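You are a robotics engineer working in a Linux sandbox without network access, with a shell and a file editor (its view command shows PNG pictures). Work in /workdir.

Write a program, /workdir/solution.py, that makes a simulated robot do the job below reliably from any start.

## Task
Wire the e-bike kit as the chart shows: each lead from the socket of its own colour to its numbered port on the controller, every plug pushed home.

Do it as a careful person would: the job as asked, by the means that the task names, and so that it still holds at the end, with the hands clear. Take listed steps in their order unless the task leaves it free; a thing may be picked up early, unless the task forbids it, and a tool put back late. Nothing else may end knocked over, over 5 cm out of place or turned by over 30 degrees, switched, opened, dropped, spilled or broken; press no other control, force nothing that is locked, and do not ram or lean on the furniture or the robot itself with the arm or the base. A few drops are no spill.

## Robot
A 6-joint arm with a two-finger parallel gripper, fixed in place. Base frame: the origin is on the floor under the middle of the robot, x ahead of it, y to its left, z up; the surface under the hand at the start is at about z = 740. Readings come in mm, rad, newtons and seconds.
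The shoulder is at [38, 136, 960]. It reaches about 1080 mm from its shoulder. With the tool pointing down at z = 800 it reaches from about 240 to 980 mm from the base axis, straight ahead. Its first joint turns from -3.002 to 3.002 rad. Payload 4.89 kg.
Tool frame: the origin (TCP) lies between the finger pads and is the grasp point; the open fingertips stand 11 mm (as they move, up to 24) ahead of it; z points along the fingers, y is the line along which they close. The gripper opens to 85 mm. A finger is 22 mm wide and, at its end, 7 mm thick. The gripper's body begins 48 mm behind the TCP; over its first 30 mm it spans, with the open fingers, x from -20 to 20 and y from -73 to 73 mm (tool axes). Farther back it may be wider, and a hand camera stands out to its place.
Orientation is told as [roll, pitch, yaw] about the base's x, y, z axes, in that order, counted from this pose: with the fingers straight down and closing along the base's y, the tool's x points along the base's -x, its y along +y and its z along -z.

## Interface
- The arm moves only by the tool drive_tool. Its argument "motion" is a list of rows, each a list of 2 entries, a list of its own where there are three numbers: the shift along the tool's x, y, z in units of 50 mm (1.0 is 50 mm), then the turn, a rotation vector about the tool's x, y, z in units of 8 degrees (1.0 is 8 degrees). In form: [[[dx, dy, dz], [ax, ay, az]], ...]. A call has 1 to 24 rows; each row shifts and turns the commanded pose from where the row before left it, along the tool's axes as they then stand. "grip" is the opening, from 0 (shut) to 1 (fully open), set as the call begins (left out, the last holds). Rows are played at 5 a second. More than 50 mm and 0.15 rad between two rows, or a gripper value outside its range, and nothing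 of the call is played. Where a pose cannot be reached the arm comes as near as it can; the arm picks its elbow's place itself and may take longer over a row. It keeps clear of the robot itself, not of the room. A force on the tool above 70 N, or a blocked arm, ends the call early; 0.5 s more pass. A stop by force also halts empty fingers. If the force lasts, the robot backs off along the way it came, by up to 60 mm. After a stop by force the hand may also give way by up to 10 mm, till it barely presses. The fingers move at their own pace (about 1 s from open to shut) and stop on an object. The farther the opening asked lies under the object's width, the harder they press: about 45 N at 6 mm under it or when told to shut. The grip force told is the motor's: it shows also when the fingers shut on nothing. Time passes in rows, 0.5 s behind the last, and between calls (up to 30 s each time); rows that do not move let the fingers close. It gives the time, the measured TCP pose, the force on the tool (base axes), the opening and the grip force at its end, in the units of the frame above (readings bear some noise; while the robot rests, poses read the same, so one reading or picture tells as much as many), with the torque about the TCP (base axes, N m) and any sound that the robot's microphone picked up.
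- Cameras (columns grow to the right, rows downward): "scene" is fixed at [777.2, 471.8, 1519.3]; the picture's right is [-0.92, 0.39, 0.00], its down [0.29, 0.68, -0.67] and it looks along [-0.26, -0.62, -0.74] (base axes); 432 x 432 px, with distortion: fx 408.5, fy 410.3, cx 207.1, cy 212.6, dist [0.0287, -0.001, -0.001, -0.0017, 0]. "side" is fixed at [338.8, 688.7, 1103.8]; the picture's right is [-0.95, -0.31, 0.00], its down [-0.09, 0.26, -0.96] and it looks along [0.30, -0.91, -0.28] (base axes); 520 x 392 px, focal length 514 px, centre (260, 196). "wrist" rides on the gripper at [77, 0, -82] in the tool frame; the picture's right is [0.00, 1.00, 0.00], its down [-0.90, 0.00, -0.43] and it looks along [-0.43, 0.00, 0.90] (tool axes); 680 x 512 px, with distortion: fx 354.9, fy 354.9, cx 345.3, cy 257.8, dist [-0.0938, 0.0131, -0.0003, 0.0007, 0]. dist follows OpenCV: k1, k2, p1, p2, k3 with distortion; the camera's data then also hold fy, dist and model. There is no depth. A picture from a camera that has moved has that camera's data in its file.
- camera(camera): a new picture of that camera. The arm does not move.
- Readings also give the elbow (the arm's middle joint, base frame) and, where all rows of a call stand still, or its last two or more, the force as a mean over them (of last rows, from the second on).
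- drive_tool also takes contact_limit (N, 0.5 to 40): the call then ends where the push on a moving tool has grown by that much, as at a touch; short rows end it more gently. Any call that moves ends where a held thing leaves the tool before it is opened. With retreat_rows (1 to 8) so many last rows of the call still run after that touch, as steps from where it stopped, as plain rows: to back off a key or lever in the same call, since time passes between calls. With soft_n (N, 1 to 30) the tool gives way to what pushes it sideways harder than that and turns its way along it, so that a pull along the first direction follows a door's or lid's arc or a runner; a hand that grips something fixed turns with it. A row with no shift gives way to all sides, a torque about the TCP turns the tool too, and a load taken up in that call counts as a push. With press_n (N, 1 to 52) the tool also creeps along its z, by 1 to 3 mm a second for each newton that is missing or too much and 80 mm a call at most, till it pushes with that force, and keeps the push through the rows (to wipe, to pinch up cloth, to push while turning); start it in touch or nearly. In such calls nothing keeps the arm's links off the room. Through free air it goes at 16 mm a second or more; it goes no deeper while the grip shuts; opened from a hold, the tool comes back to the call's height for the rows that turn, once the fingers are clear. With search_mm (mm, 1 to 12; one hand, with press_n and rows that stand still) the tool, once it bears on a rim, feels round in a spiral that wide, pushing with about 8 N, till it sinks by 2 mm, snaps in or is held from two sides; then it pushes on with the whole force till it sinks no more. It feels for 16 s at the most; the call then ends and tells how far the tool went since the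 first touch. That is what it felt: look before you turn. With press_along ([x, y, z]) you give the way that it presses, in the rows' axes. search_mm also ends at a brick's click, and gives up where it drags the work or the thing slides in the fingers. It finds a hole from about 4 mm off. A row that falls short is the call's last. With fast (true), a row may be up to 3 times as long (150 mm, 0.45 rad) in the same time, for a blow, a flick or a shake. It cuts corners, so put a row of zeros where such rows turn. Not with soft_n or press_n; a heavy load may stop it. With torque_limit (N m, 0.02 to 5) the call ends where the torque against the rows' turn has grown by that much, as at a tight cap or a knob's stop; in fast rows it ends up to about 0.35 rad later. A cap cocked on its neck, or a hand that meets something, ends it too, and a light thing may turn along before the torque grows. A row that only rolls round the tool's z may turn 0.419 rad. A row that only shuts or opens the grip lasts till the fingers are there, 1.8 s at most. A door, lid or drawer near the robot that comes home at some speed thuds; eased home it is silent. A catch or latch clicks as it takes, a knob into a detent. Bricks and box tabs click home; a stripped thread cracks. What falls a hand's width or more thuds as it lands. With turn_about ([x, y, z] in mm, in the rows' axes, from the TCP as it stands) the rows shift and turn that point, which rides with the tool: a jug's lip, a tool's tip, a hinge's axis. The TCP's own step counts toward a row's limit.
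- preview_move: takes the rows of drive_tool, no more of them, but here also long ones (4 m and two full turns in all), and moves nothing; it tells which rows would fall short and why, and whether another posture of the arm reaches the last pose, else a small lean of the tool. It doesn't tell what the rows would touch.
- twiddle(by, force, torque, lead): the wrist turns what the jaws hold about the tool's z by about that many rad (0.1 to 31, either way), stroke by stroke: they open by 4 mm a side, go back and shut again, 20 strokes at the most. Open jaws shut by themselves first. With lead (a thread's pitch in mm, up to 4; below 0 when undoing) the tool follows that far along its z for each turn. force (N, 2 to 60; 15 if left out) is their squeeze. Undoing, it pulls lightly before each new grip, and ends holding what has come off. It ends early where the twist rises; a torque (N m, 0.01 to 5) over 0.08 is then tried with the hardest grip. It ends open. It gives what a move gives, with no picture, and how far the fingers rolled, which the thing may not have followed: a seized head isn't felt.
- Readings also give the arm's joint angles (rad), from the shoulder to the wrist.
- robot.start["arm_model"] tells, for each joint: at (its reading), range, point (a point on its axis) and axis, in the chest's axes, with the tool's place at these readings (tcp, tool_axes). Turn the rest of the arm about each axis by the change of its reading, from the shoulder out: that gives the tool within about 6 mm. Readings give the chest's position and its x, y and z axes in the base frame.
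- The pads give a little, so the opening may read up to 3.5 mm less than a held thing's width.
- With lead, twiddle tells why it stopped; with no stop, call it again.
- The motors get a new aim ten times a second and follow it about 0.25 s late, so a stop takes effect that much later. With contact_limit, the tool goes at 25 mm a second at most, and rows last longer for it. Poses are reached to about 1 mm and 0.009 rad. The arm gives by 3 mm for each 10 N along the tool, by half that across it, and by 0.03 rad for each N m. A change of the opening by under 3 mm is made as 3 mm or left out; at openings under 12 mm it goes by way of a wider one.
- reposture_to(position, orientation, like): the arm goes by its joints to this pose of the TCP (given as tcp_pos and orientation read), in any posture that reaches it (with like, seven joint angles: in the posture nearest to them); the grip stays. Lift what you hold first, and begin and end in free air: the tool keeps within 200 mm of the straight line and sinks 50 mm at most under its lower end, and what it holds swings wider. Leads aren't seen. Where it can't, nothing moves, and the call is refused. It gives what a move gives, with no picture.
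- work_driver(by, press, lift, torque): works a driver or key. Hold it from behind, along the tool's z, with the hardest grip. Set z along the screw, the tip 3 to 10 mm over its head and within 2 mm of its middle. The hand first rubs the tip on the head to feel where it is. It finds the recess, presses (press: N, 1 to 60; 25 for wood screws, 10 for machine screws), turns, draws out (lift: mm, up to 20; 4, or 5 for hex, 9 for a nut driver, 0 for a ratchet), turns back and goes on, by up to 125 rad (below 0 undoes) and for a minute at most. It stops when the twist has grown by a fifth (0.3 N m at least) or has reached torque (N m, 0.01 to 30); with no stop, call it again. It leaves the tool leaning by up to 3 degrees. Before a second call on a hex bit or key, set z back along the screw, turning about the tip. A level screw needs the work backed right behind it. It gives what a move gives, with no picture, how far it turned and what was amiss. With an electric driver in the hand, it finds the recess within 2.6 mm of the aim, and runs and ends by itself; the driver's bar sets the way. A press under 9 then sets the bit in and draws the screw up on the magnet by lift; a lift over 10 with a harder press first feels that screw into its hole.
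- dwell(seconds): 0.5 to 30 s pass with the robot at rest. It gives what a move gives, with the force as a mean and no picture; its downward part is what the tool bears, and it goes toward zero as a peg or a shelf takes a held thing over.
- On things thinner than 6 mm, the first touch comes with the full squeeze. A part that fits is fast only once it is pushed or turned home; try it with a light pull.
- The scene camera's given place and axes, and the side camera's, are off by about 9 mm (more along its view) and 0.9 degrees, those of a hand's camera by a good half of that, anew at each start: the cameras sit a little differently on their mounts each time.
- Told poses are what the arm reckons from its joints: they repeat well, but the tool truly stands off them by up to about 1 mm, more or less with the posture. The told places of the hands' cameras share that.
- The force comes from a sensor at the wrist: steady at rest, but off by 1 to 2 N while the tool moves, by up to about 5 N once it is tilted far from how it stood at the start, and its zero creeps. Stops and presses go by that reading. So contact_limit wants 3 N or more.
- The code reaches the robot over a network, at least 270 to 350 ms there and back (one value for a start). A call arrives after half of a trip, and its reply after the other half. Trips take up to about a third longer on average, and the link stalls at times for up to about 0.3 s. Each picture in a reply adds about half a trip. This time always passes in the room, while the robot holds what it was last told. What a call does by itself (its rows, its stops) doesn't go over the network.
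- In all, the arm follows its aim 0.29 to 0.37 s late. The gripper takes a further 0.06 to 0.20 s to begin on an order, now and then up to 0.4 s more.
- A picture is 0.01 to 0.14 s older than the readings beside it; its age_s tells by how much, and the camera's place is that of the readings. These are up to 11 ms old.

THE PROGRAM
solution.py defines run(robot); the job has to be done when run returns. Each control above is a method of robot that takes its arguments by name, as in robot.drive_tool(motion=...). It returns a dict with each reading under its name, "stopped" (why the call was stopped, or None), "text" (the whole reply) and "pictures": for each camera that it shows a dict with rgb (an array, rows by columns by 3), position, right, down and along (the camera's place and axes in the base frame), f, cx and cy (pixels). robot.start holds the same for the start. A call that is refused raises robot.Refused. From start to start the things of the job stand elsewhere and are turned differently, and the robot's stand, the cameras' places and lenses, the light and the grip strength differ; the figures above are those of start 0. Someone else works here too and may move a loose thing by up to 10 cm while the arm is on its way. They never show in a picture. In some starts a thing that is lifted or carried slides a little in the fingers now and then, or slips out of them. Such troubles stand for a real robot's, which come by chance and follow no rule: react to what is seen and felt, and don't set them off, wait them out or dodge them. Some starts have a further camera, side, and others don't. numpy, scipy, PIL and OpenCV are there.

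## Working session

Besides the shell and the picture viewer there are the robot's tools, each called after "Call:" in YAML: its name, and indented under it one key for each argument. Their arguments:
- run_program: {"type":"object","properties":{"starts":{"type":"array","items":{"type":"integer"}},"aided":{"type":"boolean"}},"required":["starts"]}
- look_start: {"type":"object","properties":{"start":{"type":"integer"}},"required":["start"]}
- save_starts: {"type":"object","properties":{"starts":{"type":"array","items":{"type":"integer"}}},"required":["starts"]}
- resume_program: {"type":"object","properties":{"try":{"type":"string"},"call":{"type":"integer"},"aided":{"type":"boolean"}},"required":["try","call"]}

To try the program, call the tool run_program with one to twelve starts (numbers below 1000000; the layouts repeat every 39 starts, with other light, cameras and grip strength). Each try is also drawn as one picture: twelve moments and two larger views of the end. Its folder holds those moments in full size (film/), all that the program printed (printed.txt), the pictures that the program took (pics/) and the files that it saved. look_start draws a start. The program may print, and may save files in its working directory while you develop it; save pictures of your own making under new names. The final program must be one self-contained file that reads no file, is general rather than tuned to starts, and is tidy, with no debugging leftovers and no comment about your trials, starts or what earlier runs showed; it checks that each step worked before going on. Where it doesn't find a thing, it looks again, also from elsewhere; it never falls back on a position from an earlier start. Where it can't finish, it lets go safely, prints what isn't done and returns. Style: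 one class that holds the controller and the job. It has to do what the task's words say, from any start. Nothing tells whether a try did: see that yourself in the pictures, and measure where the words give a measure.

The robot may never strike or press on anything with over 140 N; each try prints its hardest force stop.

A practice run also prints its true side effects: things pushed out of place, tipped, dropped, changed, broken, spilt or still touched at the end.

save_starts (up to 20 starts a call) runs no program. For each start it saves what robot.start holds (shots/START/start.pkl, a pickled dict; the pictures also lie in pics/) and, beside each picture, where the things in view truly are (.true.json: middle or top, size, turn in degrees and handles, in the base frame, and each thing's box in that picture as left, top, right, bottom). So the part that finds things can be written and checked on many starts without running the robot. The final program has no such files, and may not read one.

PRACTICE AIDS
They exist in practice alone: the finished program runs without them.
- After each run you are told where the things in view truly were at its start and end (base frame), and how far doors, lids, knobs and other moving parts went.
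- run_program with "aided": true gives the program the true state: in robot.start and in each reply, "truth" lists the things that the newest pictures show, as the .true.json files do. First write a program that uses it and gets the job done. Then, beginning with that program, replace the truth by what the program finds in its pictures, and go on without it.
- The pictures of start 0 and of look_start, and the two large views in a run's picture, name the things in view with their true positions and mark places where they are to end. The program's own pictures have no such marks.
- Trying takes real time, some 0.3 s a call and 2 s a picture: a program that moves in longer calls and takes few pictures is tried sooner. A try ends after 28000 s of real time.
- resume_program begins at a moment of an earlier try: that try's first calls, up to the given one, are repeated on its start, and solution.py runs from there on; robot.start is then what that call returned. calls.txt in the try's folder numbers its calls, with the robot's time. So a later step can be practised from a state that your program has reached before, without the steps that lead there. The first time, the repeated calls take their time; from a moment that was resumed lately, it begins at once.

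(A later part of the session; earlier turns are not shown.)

```bash
cd /workdir && ls src dev runs && wc -l src/*.py && cat src/d_job.py
```

```text
dev:
ba0.py
base.py
build.sh
cam.py
col.py
ed.py
fake.py
frames.pkl
g.py
hand_data.py
lay.py
lib.py
m.png
m.py
m0.png
m1.png
mont.py
o.py
pr.sh
reach.py
rect.py
rod.py
rod1.py
rod2.py
rod3.py
rod4.py
show.py
st.py
t_chart.py
t_cover.py
t_empty.py
t_eye.py
t_hand.py
t_head.py
t_path.py
t_piv.py
t_see.py
t_see2.py
t_slide.py
t_white.py
x1.py
x2.py

runs:
003_start0
004_start0
005_start0
006_start1
006_start13
006_start22
006_start5
006_start7
006_start9
007_start0
008_start0
008_start13
008_start20
008_start22
008_start35
008_start38
008_start7
008_start9
009_start0
009_start10
009_start2
009_start8
010_start0
010_start13
010_start2
010_start22
011_start13
011_start16
011_start30
011_start7

src:
a_geo.py
b_chart.py
b_see.py
c_arm.py
d_job.py
  201 src/a_geo.py
   39 src/b_chart.py
  187 src/b_see.py
   55 src/c_arm.py
  525 src/d_job.py
 1007 total


class Setback(Exception):
    """A step did not work out; the job goes on from a fresh look."""


class Wiring:
    """Drives the robot through the job. All poses and points are in the kit's frame once that is found."""

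    def __init__(self, robot):
        self.robot = robot
        self.arm = arm_build(robot.start)
        self.frame, self.mount = np.zeros(4), np.zeros(6)
        self.obstacles = np.array([box((-2e3, 2e3), (-2e3, 2e3), (0, 740))])
        self.reading = robot.start
        self.aim = self.pose()
        self.palette = None
        self.chart = None       # for each lead, counted like the sockets, its port
        self.seen = {}          # for each lead, its loose plugs as they were last seen
        self.curl = [1] * 7     # for each lead, 1 if it bends to the left of the plug taken first, else -1
        self.covers = []        # the loose leads that lie on the one inspected last
        self.parked = set()     # the leads that were put aside for that reason
        self.spoilt = []        # the poses of grasps that did not work
        self.filled = set()     # the holes with a plug pushed home
        self.held = None        # the held plug's tip and its axis's angle from z towards x, in the tool's frame

    # ------------------------------------------------------------ moving

    def pose(self):
        """The measured pose."""
        back = turn("z", -self.frame[3])
        return self.unwound(np.r_[back @ (self.reading["tcp_pos"] - self.frame[:3]), hand_angles(back @ self.told_axes())])

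    def told_axes(self):
        return Rotation.from_euler("xyz", self.reading["orientation"]).as_matrix() @ HAND_DOWN

    def posture(self, pose):
        return arm_posture(self.arm, placed(self.frame, pose[:3]), hand_axes(pose[3] + self.frame[3], *pose[4:]))

    def unwound(self, pose):
        """The pose with its heading counted the way that the last joint turns to it."""
        posture = self.posture(pose)
        near = 180 + posture.swing - posture.roll - self.frame[3]
        return np.r_[pose[:3], near + wrap(pose[3] - near), pose[4:]]

    def gap(self, pose):
        """How far the hand and wrist, the fingertips apart, keep from all that is fixed."""
        joints = (self.posture(pose).joints - self.frame[:3]) @ turn("z", self.frame[3])
        balls = np.vstack([np.c_[pose[:3] + HAND_BALLS[:, :3] @ hand_axes(*pose[3:]).T, HAND_BALLS[:, 3]],
                           np.c_[joints, np.full(3, 66)]])
        plugs = [[HOLES[hole] - [5, 5, 0], HOLES[hole] + [5, 5, 40]] for hole in self.filled]
        return clearance(balls, np.array([*self.obstacles, *plugs]))

    def feasible(self, pose, margin=4.0):
        posture = self.posture(pose)
        return (posture.spare > 6 and posture.out > 150 and abs(posture.roll) < self.arm.roll - 5
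                and self.gap(pose) > margin)

    def drawn_in(self, pose):
        """The pose, moved level towards the arm's root as far as its reach needs."""
        for _ in range(40):
            posture = self.posture(pose)
            if posture.spare > 12:
                break
            pose = shifted(pose, -8 * direction(posture.swing - self.frame[3]))
        return pose

    def path(self, poses, step=45.0, turn_step=7.5):
        path = [self.aim]
        for pose in poses:
            path += poses_between(path[-1], self.unwound(pose), step, turn_step)
        return path

    def playable(self, poses):
        rows = motion_rows(self.path(poses, 200, 40))
        return not self.robot.preview_move(motion=rows[:24]).get("would fall short")

    def move(self, *poses, step=45.0, still=0, **options):
        """Goes through the poses. Returns whether a touch, if one is asked for, ended the move."""
        path = self.path(poses, step)
        path += path[-1:] * still
        for first in range(0, len(path) - 1, 24):
            part = path[first:first + 25]
            self.reading = self.robot.drive_tool(motion=motion_rows(part), **options)
            off = self.pose() - part[-1]
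            if self.reading["stopped"] or np.linalg.norm(off[:3]) > 20 or np.linalg.norm(off[3:]) > 5:
                self.aim = self.pose()
                if "contact_limit" in options and self.reading["stopped"]:
                    return True
                raise Setback(self.reading["stopped"] or "the arm fell short of its aim")
            self.aim = part[-1]
        return False

    def route(self, goal, lowest):
        """Poses that lead to the goal clear of everything, crossing at `lowest` or higher; None without any."""
        for height in (lowest, lowest + 70, lowest + 140):
            ends = [shifted(pose, max(height - pose[2], 0) * UP) for pose in (self.aim, self.unwound(goal))]
            poses = [self.drawn_in(pose) for pose in [ends[0]] + poses_between(*ends, 180, 60)] + [goal]
            if all(self.gap(pose) > 2 for pose in self.path(poses)[2:]) and self.playable(poses):
                return poses
        return None

    def travel(self, goals, lowest=230.0, **options):
        """Goes to the first of the goals that can be reached, and returns it."""
        for goal in itertools.islice(filter(self.feasible, goals), 12):
            poses = self.route(goal, lowest)
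            if poses:
                self.move(*poses, **options)
                return goal
        raise Setback("no way leads there")

    # ------------------------------------------------------------ looking

    def picture(self):
        """A picture of the hand camera, with the camera's place reckoned from the tool's."""
        position = self.reading["tcp_pos"] + self.told_axes() @ EYE
        return dict(self.robot.camera(camera="wrist")["pictures"]["wrist"], position=position)

    def view(self):
        view = make_view(self.picture(), self.mount, self.frame)
        view.pose = self.pose()
        return view

    @staticmethod
    def look_poses(target, distance, heading, tilt):
        """Poses that show the target a little above the picture's middle, the nearest to the wish first."""
        changes = sorted(itertools.product(range(-180, 180, 20), range(-40, 31, 10)), key=lambda c: abs(c[0]) + 3 * abs(c[1]))
        point = EYE + distance * turn("y", -17.5) @ UP
        return [pose_with(point, target, heading + swing, tilt + lean) for swing, lean in changes]

    def look(self, target, distance, heading, tilt, lowest=230.0):
        self.travel(self.look_poses(target, distance, heading, tilt), lowest, grip=1, still=2)
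        return self.view()

    def find_kit(self):
        """Finds the board, and from its holes the error in the hand camera's mounting."""
        for spot in ([680, -140], [680, 200], [600, -400], [450, 0], [850, 0]):
            view = self.look(np.r_[spot, 760], 480, 180, 10)
            frame = find_board(view, np.array(spot) - [330, 460], np.array(spot) + [330, 460], 740, np.arange(-40, 41))
            if frame is not None:
                break
        else:
            raise Setback("the board is not in sight")
        self.adopt(frame)
        sightings = []
        for distance, heading, tilt in [(300, 180, 20), (190, 180, 0), (260, 90, 20), (230, 40, 10), (260, 270, 20)]:
            picture = self.look([45, 0, 40], distance, heading, tilt, lowest=0).picture
            view = make_view(picture, self.mount)
            near = find_board(view, frame[:2] - [140, 240], frame[:2] + [240, 240], frame[2], frame[3] + np.arange(-2, 2.1, 0.5))
            if near is not None:
                found = {i: centre_hole(view, hole, i < 7) for i, hole in enumerate(placed(near, HOLES))}
                found = {i: hole for i, hole in found.items() if hole is not None}
                if len(found) > 4:
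                    sightings.append((picture, list(found), project(view, np.array(list(found.values())))))
            if len(sightings) > 1:
                self.mount, frame, miss = calibrate(sightings, frame)
        if len(sightings) < 3 or miss > 1:
            raise Setback("the board's holes cannot be measured")
        self.adopt(frame)
        views = [make_view(picture, self.mount, frame) for picture, _, _ in sightings]
        self.palette = read_palette(views)
        return views

    def adopt(self, frame):
        self.frame = frame
        self.aim = self.pose()
        self.obstacles = np.array([*FITTINGS, box((-2e3, 2e3), (-2e3, 2e3), (-50, 0)),
                                   box((-2e3, 2e3), (-2e3, -535), (0, 2e3)), box((470, 2e3), (-2e3, 2e3), (0, 2e3))])

    def lead_map(self, view, lead):
        """The lead's colour map without the open fingers and the fixed things of that colour."""
        likeness = colour_map(view, self.palette, lead)
        socket = np.array([SOCKETS[lead] - [15, 15, 23], SOCKETS[lead] + [15, 15, 1]])
        shapes = [corners(bounds) for bounds in (FITTINGS if lead == self.palette.pale else [socket, FITTINGS[3], *FITTINGS[8:]])]
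        shapes += [view.pose[:3] + corners(box((-14, 14), (40 * side, 80 * side), (-40, 13))) @ hand_axes(*view.pose[3:]).T
                   for side in (-1, 1)]
        for shape in shapes:
            blank_out(view, likeness, shape)
        return likeness

    def learn_chart(self, views):
        labels = port_labels(views)
        if labels is None:
            raise Setback("the ports' numbers cannot be read")
        for y, distance, tilt in [(-90, 300, -25), (-150, 260, -15), (-30, 350, -20)]:
            self.chart = read_chart(self.look([360, y, 170], distance, 180, tilt), labels, self.palette)
            if self.chart is not None:
                return
        raise Setback("the chart cannot be read")

    def holes(self, lead):
        return [self.chart[lead], 7 + lead]

    def anchor(self, lead):
        """The hole that already holds one end of the lead, or None."""
        return next((hole for hole in self.holes(lead) if hole in self.filled), None)

    def falls_well(self, lead, plug):
        """Whether, with this plug in its port, the controller's edge would hold the lead's other end out for taking."""
        return self.anchor(lead) is not None or abs(PORTS[self.chart[lead], 1] - FALL * plug.curl) < 115

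    def inspect(self, lead, near, heading, lowest):
        """The lead's loose plugs around a place, from two pictures taken side by side across `heading`."""
        def aside(pose, by):
            return shifted(pose, by * direction(pose[3] + 90))

        firsts = (aside(pose, 65) for pose in self.look_poses(near, 215, heading, 15)
                  if self.feasible(pose) and self.feasible(aside(pose, -65)))
        first = self.travel(firsts, lowest, grip=1, still=2)
        views = [self.view()]
        self.move(aside(first, -130), still=2)
        views.append(self.view())
        maps = np.array([[self.lead_map(view, any_lead) for any_lead in range(7)] for view in views])
        plugs = find_plugs(views, maps[:, lead], near - 140, near + [140, 140, 100], 15 if self.anchor(lead) is None else 5)
        plugs = [plug for plug in plugs if plug.score > 0.68
                 and not any(np.linalg.norm(plug.centre - HOLES[hole] - 14 * UP) < 12 for hole in self.filled)]
        for plug in plugs:
            plug.skew = abs(wrap(2 * (plug.heading - first[3]))) / 2
            plug.flat = plug.centre[2] < 8.5 and abs(plug.pitch) < 6
            if plug.flat:
                plug.centre[2], plug.pitch, plug.axis = PLUG_RADIUS, 0.0, direction(plug.heading)
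            clutter = maps.max(axis=1) * plug.flat
            plug.lanes = {back: finger_lanes(plug, views, clutter, (-back - 11, -back + 11)) for back in (3, -9, 12)}
            plug.curl = curl_side(plug, [other for other in plugs[:2] if other is not plug], views, maps[:, lead])
        if plugs:
            self.covers = [other for other, area in enumerate(crossings(views, maps, lead, plugs[0].centre))
                           if area > 20 and self.anchor(other) is None and self.anchor(lead) is None]
        return plugs

    def guesses(self, lead):
        """Places and headings at which to inspect for the lead: the last known first, then from looking around."""
        if lead in self.seen:
            yield self.seen.pop(lead)
        spots = [(60, 320), (60, -340), (-160, 0), (-130, 330), (-130, -340), (230, 330), (200, -340)]
        if self.anchor(lead) is not None:
            spots = [(-130, HOLES[self.anchor(lead), 1]), (50, 150), (50, -150)]
        for spot in spots:
            view = self.look([*spot, 0], 430, 180, 10)
            for other in range(7):
                if other == lead or self.anchor(other) is None:
                    plugs = find_plugs([view], [self.lead_map(view, other)], np.array([-330, -600]), np.array([400, 650]))
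                    if plugs and plugs[0].score > 0.66:
                        self.seen[other] = (plugs[0].centre, plugs[0].heading)
            if lead in self.seen:
                yield self.seen.pop(lead)

    def locate(self, lead):
        """The lead's loose plugs, the one to take first in front."""
        for near, heading in self.guesses(lead):
            plugs = self.inspect(lead, near, heading, 230)
            if plugs and (np.linalg.norm(plugs[0].centre - near) > 70 or (plugs[0].skew > 30 and not plugs[0].flat)):
                plugs = self.inspect(lead, plugs[0].centre, plugs[0].heading, 200) or plugs
            if plugs:
                plugs = plugs[:2 if self.anchor(lead) is None else 1]
                middle = np.mean([plug.centre for plug in plugs], axis=0)
                self.seen[lead] = (middle, plugs[0].heading)
                return sorted(plugs, key=lambda plug: (not self.falls_well(lead, plug), -plug.curl))
        raise Setback("the lead is not in sight")

    # ------------------------------------------------------------ taking and laying down

    def push_headings(self, hole, held, liked):
        """The headings at which the hand has room to push a plug so held into the hole, the best first."""
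        for margin, heading in itertools.product((6, 2), sorted(range(0, 360, 5), key=lambda h: abs(h - liked))):
            if self.feasible(pose_with(held.tip, HOLES[hole] - SEAT * UP, heading, -held.angle), margin):
                yield heading

    @staticmethod
    def liked_heading(hole, curl):
        """The hand leans over the table at a port, and over the empty sockets at a socket."""
        return 180 - 10 * curl if hole < 7 else 260

    @staticmethod
    def hold_of(centre, axis, pose):
        """How a plug sits in fingers that close on it at this pose."""
        axes = hand_axes(*pose[3:]) * [1, 0, 1]
        axis = unit(axis @ axes)
        return SimpleNamespace(tip=(centre - pose[:3]) @ axes + PLUG_HALF * axis, angle=np.degrees(np.arctan2(axis[0], axis[2])))

    def slanted_grasps(self, plugs, hole):
        """Poses and openings that take one of the plugs from behind, so that the hand can push it into the hole."""
        choices = itertools.product((35, 43, 50), (0, -12, 12, -24, 24), (0, -25, 25, -50, 50, -90, 90), range(len(plugs)))
        for slant, skew, spin, rank in sorted(choices, key=lambda choice: np.abs(choice) @ [1, 0.9, 0.6, 12]):
            plug = plugs[rank]
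            if plug.lanes[3].max() > 10 or abs(spin) > 1.3 * max(plug.pitch, 0):
                continue
            swing = Rotation.from_rotvec(spin * plug.axis, degrees=True).as_matrix()
            up = swing @ direction(plug.heading, plug.pitch - 90)
            spot = plug.centre - 3 * plug.axis
            depth = min(9.0, spot[2] / max(up[2], 0.1))
            angles = hand_angles(swing @ hand_axes(plug.heading + skew, 90 - slant - plug.pitch))
            pose = pose_with([-FINGER_HALF, 0, FINGER_END], spot - depth * up, *angles)
            liked = self.liked_heading(hole, plug.curl)
            if self.feasible(pose):
                heading = next(self.push_headings(hole, self.hold_of(plug.centre, plug.axis, pose), liked), np.inf)
                if abs(heading - liked) < (360 if slant == 35 else 25):
                    yield plug, pose, 19 + abs(skew) / 3

    @staticmethod
    def upright_grasps(plugs):
        """Poses and openings that take one of the plugs from above, just to move it, the surest first."""
        grasps = []
        for (rank, plug), flip, skew, tilt, roll in itertools.product(
                enumerate(plugs), (0, 180), (0, -15, 15, -30, 30), (0, -15, 15, -30, 30), (0, -6, 6, -12, 12)):
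            back = min(plug.lanes, key=lambda key: plug.lanes[key].sum())
            left, right = np.minimum(plug.lanes[back], 25) + 1.5 + abs(skew) / 4
            heading = plug.heading + flip + skew
            axes = hand_axes(heading, tilt, roll)
            point = np.array([-FINGER_HALF * tilt / 40, 0, FINGER_END])
            ends = corners(box((-FINGER_HALF, FINGER_HALF), np.array([-1, 1]) * (left + right + 14) / 2, [FINGER_END] * 2))
            spot = plug.centre - back * plug.axis + (left - right) / 2 * direction(plug.heading + 90)
            spot[2] = max(spot[2] - 7, ((point - ends) @ axes[2]).max())
            cost = rank + flip / 90 + abs(skew) / 3 + abs(tilt) / 8 + abs(roll) + plug.lanes[back].sum()
            grasps.append((cost, plug, pose_with(point, spot, heading, tilt, roll), left + right))
        return [grasp[1:] for grasp in sorted(grasps, key=lambda grasp: grasp[0])]

    def approach(self, pose):
        """The poses that lead down to a grasp, or None."""
        above = self.drawn_in(shifted(pose, 50 * UP))
        poses = self.route(above, 0) if self.feasible(pose) and self.feasible(above) else None
        return poses + [shifted(pose, 16 * UP)] if poses and self.playable(poses + [pose]) else None

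    def take(self, grasps, tolerance):
        """Lifts a plug by the first of the grasps that the hand can get to, and returns it; None if there is none."""
        fresh = (grasp for grasp in grasps if self.feasible(grasp[1])
                 and not any(np.abs(wrap(grasp[1] - spoilt)).max() < 4 for spoilt in self.spoilt))
        for plug, grasp, opening in itertools.islice(fresh, 12):
            approach = self.approach(grasp)
            if approach:
                break
        else:
            return None
        self.spoilt.append(grasp)
        self.move(*approach, step=35, grip=opening / 85, still=2)
        self.aim = self.pose()
        touched = self.move(shifted(grasp, -3 * UP * plug.flat), step=1.5, contact_limit=3.5)
        high = self.pose()[2] - grasp[2]
        if touched and high > (tolerance if plug.flat else 5.5):
            raise Setback("the fingers met something beside the plug")
        self.move(self.aim, grip=0, still=2)
        if self.reading["opening"] < 7:
            raise Setback("the fingers missed the plug")
        self.held = self.hold_of(plug.centre + (plug.flat and high < 1.5) * high * UP, plug.axis, self.pose())
        self.move(self.drawn_in(shifted(self.aim, 50 * UP)), step=15)
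        self.spoilt.pop()
        return plug

    def holding_pose(self, tip, heading, pitch):
        """The pose that brings the held plug's tip to a place, with the plug at that heading and pitch."""
        side = np.sign(self.held.angle)
        return pose_with(self.held.tip, tip, heading + 90 - 90 * side, side * (90 - pitch) - self.held.angle)

    def hoist(self, x, y, heading):
        """Lifts the whole lead off the table and carries it round the board to a place in front of it."""
        start = self.aim
        top = self.drawn_in(np.r_[start[:2], HANG, start[3], 10, 0])
        poses = [top, self.unwound(np.r_[x, y, HANG, heading, 10, 0])]
        if start[0] > -100 and abs(start[1]) > 170 and abs(y - start[1]) > 150:
            poses.insert(1, np.r_[-130, np.sign(start[1]) * max(abs(top[1]), 270), HANG, (top[3] + poses[1][3]) / 2, 10, 0])
        if not self.playable(poses):
            raise Setback("no way leads round the board")
        self.move(*poses, step=30, still=3)

    def landing(self, lead):
        """Where the loose plug of a lead with one end plugged in comes to rest."""
        x, y, _ = HOLES[self.anchor(lead)]
        return np.array([x / 4 - 135, y - FALL * self.curl[lead], 12])

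    def lay_down(self, lead, spots=WORK_SPOTS):
        """Puts the held plug on the table, where it can be taken afresh; a whole lead on the freest of the spots."""
        if self.anchor(lead) is None:
            others = [(place - 70 * direction(heading))[:2] for other, (place, heading) in self.seen.items()
                      if other != lead and self.anchor(other) is None]
            spot = max(spots, key=lambda spot: min([170] + [np.linalg.norm(place - spot) for place in others]))
            heading = 180 - 90 * self.curl[lead]
            centre = np.r_[spot, PLUG_RADIUS] + 65 * direction(heading)
            pose = self.holding_pose(centre + PLUG_HALF * direction(heading), heading, 0)
            self.hoist(*(centre - 16 * direction(heading))[:2], pose[3])
            self.move(shifted(pose, 25 * UP), step=25)
        else:
            centre, heading = self.landing(lead), 180
            pose = self.holding_pose(centre + PLUG_HALF * direction(heading, 23), heading, 23)
            self.travel([shifted(pose, 25 * UP)], 240 if self.aim[0] > -60 else 0, step=25)
        self.move(pose, step=3, contact_limit=4)
        self.seen[lead] = (centre, heading)
        self.let_go()

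    def let_go(self):
        """Opens the fingers a little and draws them back, stopping if they catch on something."""
        self.held = None
        self.move(self.aim, grip=min(self.reading["opening"] + 9, 85) / 85, still=1)
        self.move(self.drawn_in(shifted(self.aim, -70 * hand_axes(*self.aim[3:])[:, 2])), step=5, contact_limit=5)

    # ------------------------------------------------------------ plugging in

    def carry(self, lead, hole):
        """Brings the held plug to just above the hole, with the hand leaning to where there is room."""
        curl, anchor = self.curl[lead], self.anchor(lead)
        if anchor is None:
            # Set upright at this heading, the plug makes its lead fall away from the board.
            x, y, across = -160, HOLES[hole, 1] - 10 * curl, 180 - 90 * curl
            self.hoist(x, y, across)
        for heading in itertools.islice(self.push_headings(hole, self.held, self.liked_heading(hole, curl)), 12):
            goal = self.holding_pose(HOLES[hole] + 8 * UP, heading, 90)
            if anchor is None:
                upright = self.holding_pose(HOLES[hole] + [-85, 0, 30], across, 90)
                poses = [np.r_[x, y, 275, across, 20, 0], np.r_[(upright[:2] + [x, y]) / 2, 175, across, 5, 0],
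                         upright, shifted(goal, [-45, 0, 8])]
            else:
                poses = [np.r_[(self.aim[0] + HOLES[anchor, 0]) / 2, HOLES[anchor, 1], 240, self.aim[3], 40, 0],
                         np.r_[40, (HOLES[anchor, 1] + goal[1]) / 2, 260, heading, 25, 0],
                         shifted(goal, 110 * UP + 30 * direction(heading)), shifted(goal, 35 * UP)]
            poses = [self.drawn_in(pose) for pose in poses] + [shifted(goal, 8 * UP), goal]
            if self.playable(poses):
                self.move(*poses, step=20, still=2)
                return heading
        raise Setback("no way leads to the hole")

    def press(self, rim, force, step):
        """Sinks the held plug under its pose on the hole's rim till it bears that force; returns how deep it got."""
        self.move(shifted(rim, -30 * UP), step=step, contact_limit=force)
        return rim[2] - self.pose()[2]

    def plug_in(self, hole, heading):
        """Feels for the hole, along the line on which the plug can shift between the pads, and pushes the plug home."""
        rim = self.holding_pose(HOLES[hole], heading, 90)
        surface = -0.3
        for offset in (0, -3, 3, 0, -6, 6):
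            spot = shifted(rim, offset * direction(heading))
            self.aim = self.pose()
            self.move(np.r_[self.aim[:2], spot[2] + 5, spot[3:]], shifted(spot, 4 * UP), step=5, still=2)
            self.aim = self.pose()
            depth = self.press(spot, 7, step=1)
            surface = min(surface, depth)
            if depth < surface + 2:
                continue
            if offset:
                # A plug that is off has mostly swung in the fingers; with its tip in the hole, this rights it.
                spot = shifted(spot, -0.6 * offset * direction(heading))
                self.move(np.r_[spot[:2], self.aim[2] - 2, spot[3:]], step=1)
            for force in (20, 26):
                if "snap" not in self.reading["text"]:
                    self.press(spot, force, step=1.6)
            if "snap" in self.reading["text"]:
                self.filled.add(hole)
                return
        raise Setback("the plug did not go in")

    def check(self):
        """Looks the board over, and strikes off the holes that show empty."""
        for y in (-90, 0, 90):
            view = self.look([50, y, 40], 330, 180, 10, lowest=260)
            self.filled -= {hole for hole in self.filled if shows_empty(view, HOLES[hole])}

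    # ------------------------------------------------------------ the job

    def move_lead(self, lead, plugs, spots):
        plug = self.take(self.upright_grasps(plugs), tolerance=6)
        if not plug:
            raise Setback("the plug is out of reach")
        if self.anchor(lead) is None:
            self.curl[lead] = plug.curl
        self.lay_down(lead, spots)

    def advance(self, lead):
        """Plugs in one end of the lead, or makes it ready for that: uncovers it, or lays it where it can be taken."""
        hole = next(hole for hole in self.holes(lead) if hole not in self.filled)
        plugs = self.locate(lead)
        for other in set(self.covers) - self.parked:
            self.parked.add(other)
            self.seen.setdefault(other, self.seen[lead])
            self.move_lead(other, self.locate(other), PARK_SPOTS * [1, np.sign(plugs[0].centre[1])])
            return
        plug = self.take(self.slanted_grasps([plug for plug in plugs if self.falls_well(lead, plug)], hole), tolerance=2)
        if not plug:
            self.move_lead(lead, plugs, WORK_SPOTS)
            return
        if self.anchor(lead) is None:
            self.curl[lead] = plug.curl
        self.plug_in(hole, self.carry(lead, hole))
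        self.seen[lead] = (self.landing(lead), 180)
        self.let_go()

    def recover(self, lead):
        """Frees the hand after a setback."""
        if self.held and self.reading["opening"] > 7:
            self.attempt(self.move, self.drawn_in(shifted(self.aim, 40 * UP)), step=10)
            if self.attempt(self.lay_down, lead):
                return
        self.attempt(self.let_go)

    def attempt(self, action, *arguments, **options):
        """Whether the action went through."""
        try:
            action(*arguments, **options)
        except (Setback, self.robot.Refused) as setback:
            print(f"Setback: {setback}.")
            return False
        return True

    def unfinished(self):
        return [lead for lead in range(7) if not self.filled.issuperset(self.holes(lead))]

    def wire(self, lead):
        for _ in range(7):
            if lead in self.unfinished() and not self.attempt(self.advance, lead):
                self.recover(lead)

    def work(self):
        """Wires the leads in the order of their sockets, so that the hand can always lean over empty ones."""
        if not self.attempt(lambda: self.learn_chart(self.find_kit())):
            print("Not done: no lead is wired.")
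            return
        for _ in range(3):
            for lead in self.unfinished():
                self.wire(lead)
            if self.attempt(self.check) and not self.unfinished():
                print("All seven leads are wired.")
                return
        for lead in self.unfinished():
            print(f"Not done: the lead to port {self.chart[lead] + 1}.")


def run(robot):
    Wiring(robot).work()
```

```bash
cd /workdir && cat src/c_arm.py && cat dev/x2.py && cat dev/build.sh
```

```text
# ---------------------------------------------------------------- the arm

def arm_build(start):
    """The arm's lengths and joint ranges, from the model that the robot tells."""
    model = start["arm_model"]
    chest = np.array(start["chest axes"]).T
    point, across = np.array(model["point"]), np.array(model["axis"][1])

    def length(a, b):
        return np.linalg.norm(np.cross(point[b] - point[a], across))

    return SimpleNamespace(
        root=start["chest position"] + chest @ point[0], upper=length(1, 3), fore=length(3, 4),
        wrist=(point[5] - point[6]) @ model["axis"][5], hand=(model["tcp"] - point[5]) @ model["axis"][6],
        aside=(point[5] - point[0]) @ across, crank=(point[5] - point[4]) @ across,
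        roll=np.degrees(model["range"][6][1]))


def arm_posture(arm, tcp, axes):
    """Where the wrist's joints stand for a tool pose, the reach to spare (mm) and the last joint's angle."""
    centre = tcp - arm.hand * axes[:, 2]
    x, y, _ = centre - arm.root
    swing = np.degrees(np.arctan2(y, x) - np.arcsin(arm.aside / max(np.hypot(x, y), arm.aside)))
    left = direction(swing + 90)
    link = unit(np.cross(axes[:, 2], left))
    second = centre - arm.wrist * link
    first = second - arm.crank * left
    return SimpleNamespace(
        joints=np.array([first, second, centre]), swing=swing, out=(first - arm.root) @ direction(swing),
        spare=arm.upper + arm.fore - np.linalg.norm(first - arm.root),
        roll=np.degrees(np.arctan2(link @ axes[:, 1], -link @ axes[:, 0])))


def clearance(balls, boxes):
    """The least gap between balls (x, y, z, radius) and boxes (low, high)."""
    outside = np.maximum(boxes[:, 0] - balls[:, None, :3], balls[:, None, :3] - boxes[:, 1])
    return (np.linalg.norm(np.maximum(outside, 0), axis=-1) - balls[:, 3:]).min()


def poses_between(start, end, step, turn_step):
    change = end - start
    count = max(1.0, np.linalg.norm(change[:3]) / step, np.linalg.norm(change[3:]) / turn_step)
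    return list(np.linspace(start, end, int(np.ceil(count)) + 1)[1:])


def motion_rows(poses):
    """The rows that lead from each pose to the next."""
    rows = []
    for here, there in zip(poses, poses[1:]):
        axes = hand_axes(*here[3:])
        swing = Rotation.from_matrix(axes.T @ hand_axes(*there[3:])).as_rotvec(degrees=True)
        rows.append([((there - here)[:3] @ axes / 50).tolist(), (swing / 8).tolist()])
    return rows

import pickle,time,traceback,sys
N='red green purple blue white yellow orange'.split()
class X(Wiring):
    def __init__(s,r): super().__init__(r); s.log=[]; s.tag=''; s.lead=0; s.rounds=0
    def picture(s):
        p=super().picture(); s.log.append(dict(pic=p,tag=s.tag,pose=s.pose(),frame=s.frame,mount=s.mount,pal=s.palette,held=s.held,filled=set(s.filled),truth=s.reading.get('truth'))); return p
    def tr(s,lead): return [(np.round((t['centre']-s.frame[:3])@turn('z',s.frame[3])).astype(int).tolist(),t['tilt']) for t in s.reading.get('truth',[]) if t['name']==N[lead]+' plug'] or ''
    def say(s,*a): print(f"[{s.reading['time']:.0f} p{len(s.log)}]",*a)
    def learn_chart(s,v): super().learn_chart(v); s.say(s.frame,s.mount[:3],s.chart)
    def inspect(s,lead,*a):
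        s.lead=lead; s.tag=f'insp {lead}'; P=super().inspect(lead,*a); s.tag='look'
        s.say(N[lead],*[f"{p.centre} h{p.heading:.0f} p{p.pitch:.0f} s{p.score:.2f} c{p.curl} {p.lanes[3]}" for p in P],s.tr(lead)); return P
    def move(s,*p,**o):
        try: r=super().move(*p,**o)
        except Setback: s.say('  stop',s.pose(),'aim',p[-1],s.reading['opening'],s.reading['wrist_force']); raise
        c=o.get('contact_limit',0)
        if c>=15: s.say('  push',c,r,'depth %.1f'%(p[-1][2]+30-s.pose()[2]),(s.pose()-p[-1])[:2],s.reading['wrist_force'],'snap' in s.reading['text'],s.tr(s.lead))
        elif c==5 and r: s.say('  CAUGHT',s.pose(),s.reading['wrist_force'])
        if 'thud' in s.reading['text']: s.say('  THUD')
        return r
    def take(s,g,tolerance):
        p=super().take(g,tolerance)
        if p: s.say('held',s.aim,s.held.tip,round(s.held.angle,1),s.reading['opening'],'c',p.curl)
        return p
    def lay_down(s,lead): s.say('lay'); super().lay_down(lead)
    def plug_in(s,hole,h):
        s.tag=f'over {s.lead} {hole}'; s.picture(); s.tag='look'
        s.say('over',hole,h,s.tr(s.lead)); super().plug_in(hole,h)
    def recover(s,lead):
        s.tag='setback'; s.picture(); s.tag='look'; s.say('recover',s.pose(),s.reading['opening']); super().recover(lead)
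    def advance(s,lead):
        if s.reading['time']>LIMIT: raise KeyError('time')
        super().advance(lead)
    def check(s):
        s.tag='check'; super().check(); s.say('check',len(s.filled)); s.tag='look'
LIMIT=1150
def run(robot):
    np.set_printoptions(precision=1,suppress=True,linewidth=250)
    s=X(robot)
    try: s.work()
    except Exception: traceback.print_exc(limit=-3,file=sys.stdout)
    s.say('END',len(s.filled)); pickle.dump(s.log,open('log.pkl','wb')); print(' '*3000)
#!/bin/bash
# usage: build.sh [extra dev file]
cd /workdir; cat src/[a-z]_*.py $@ > solution.py; cat src/[a-z]_*.py > dev/lib.py
```

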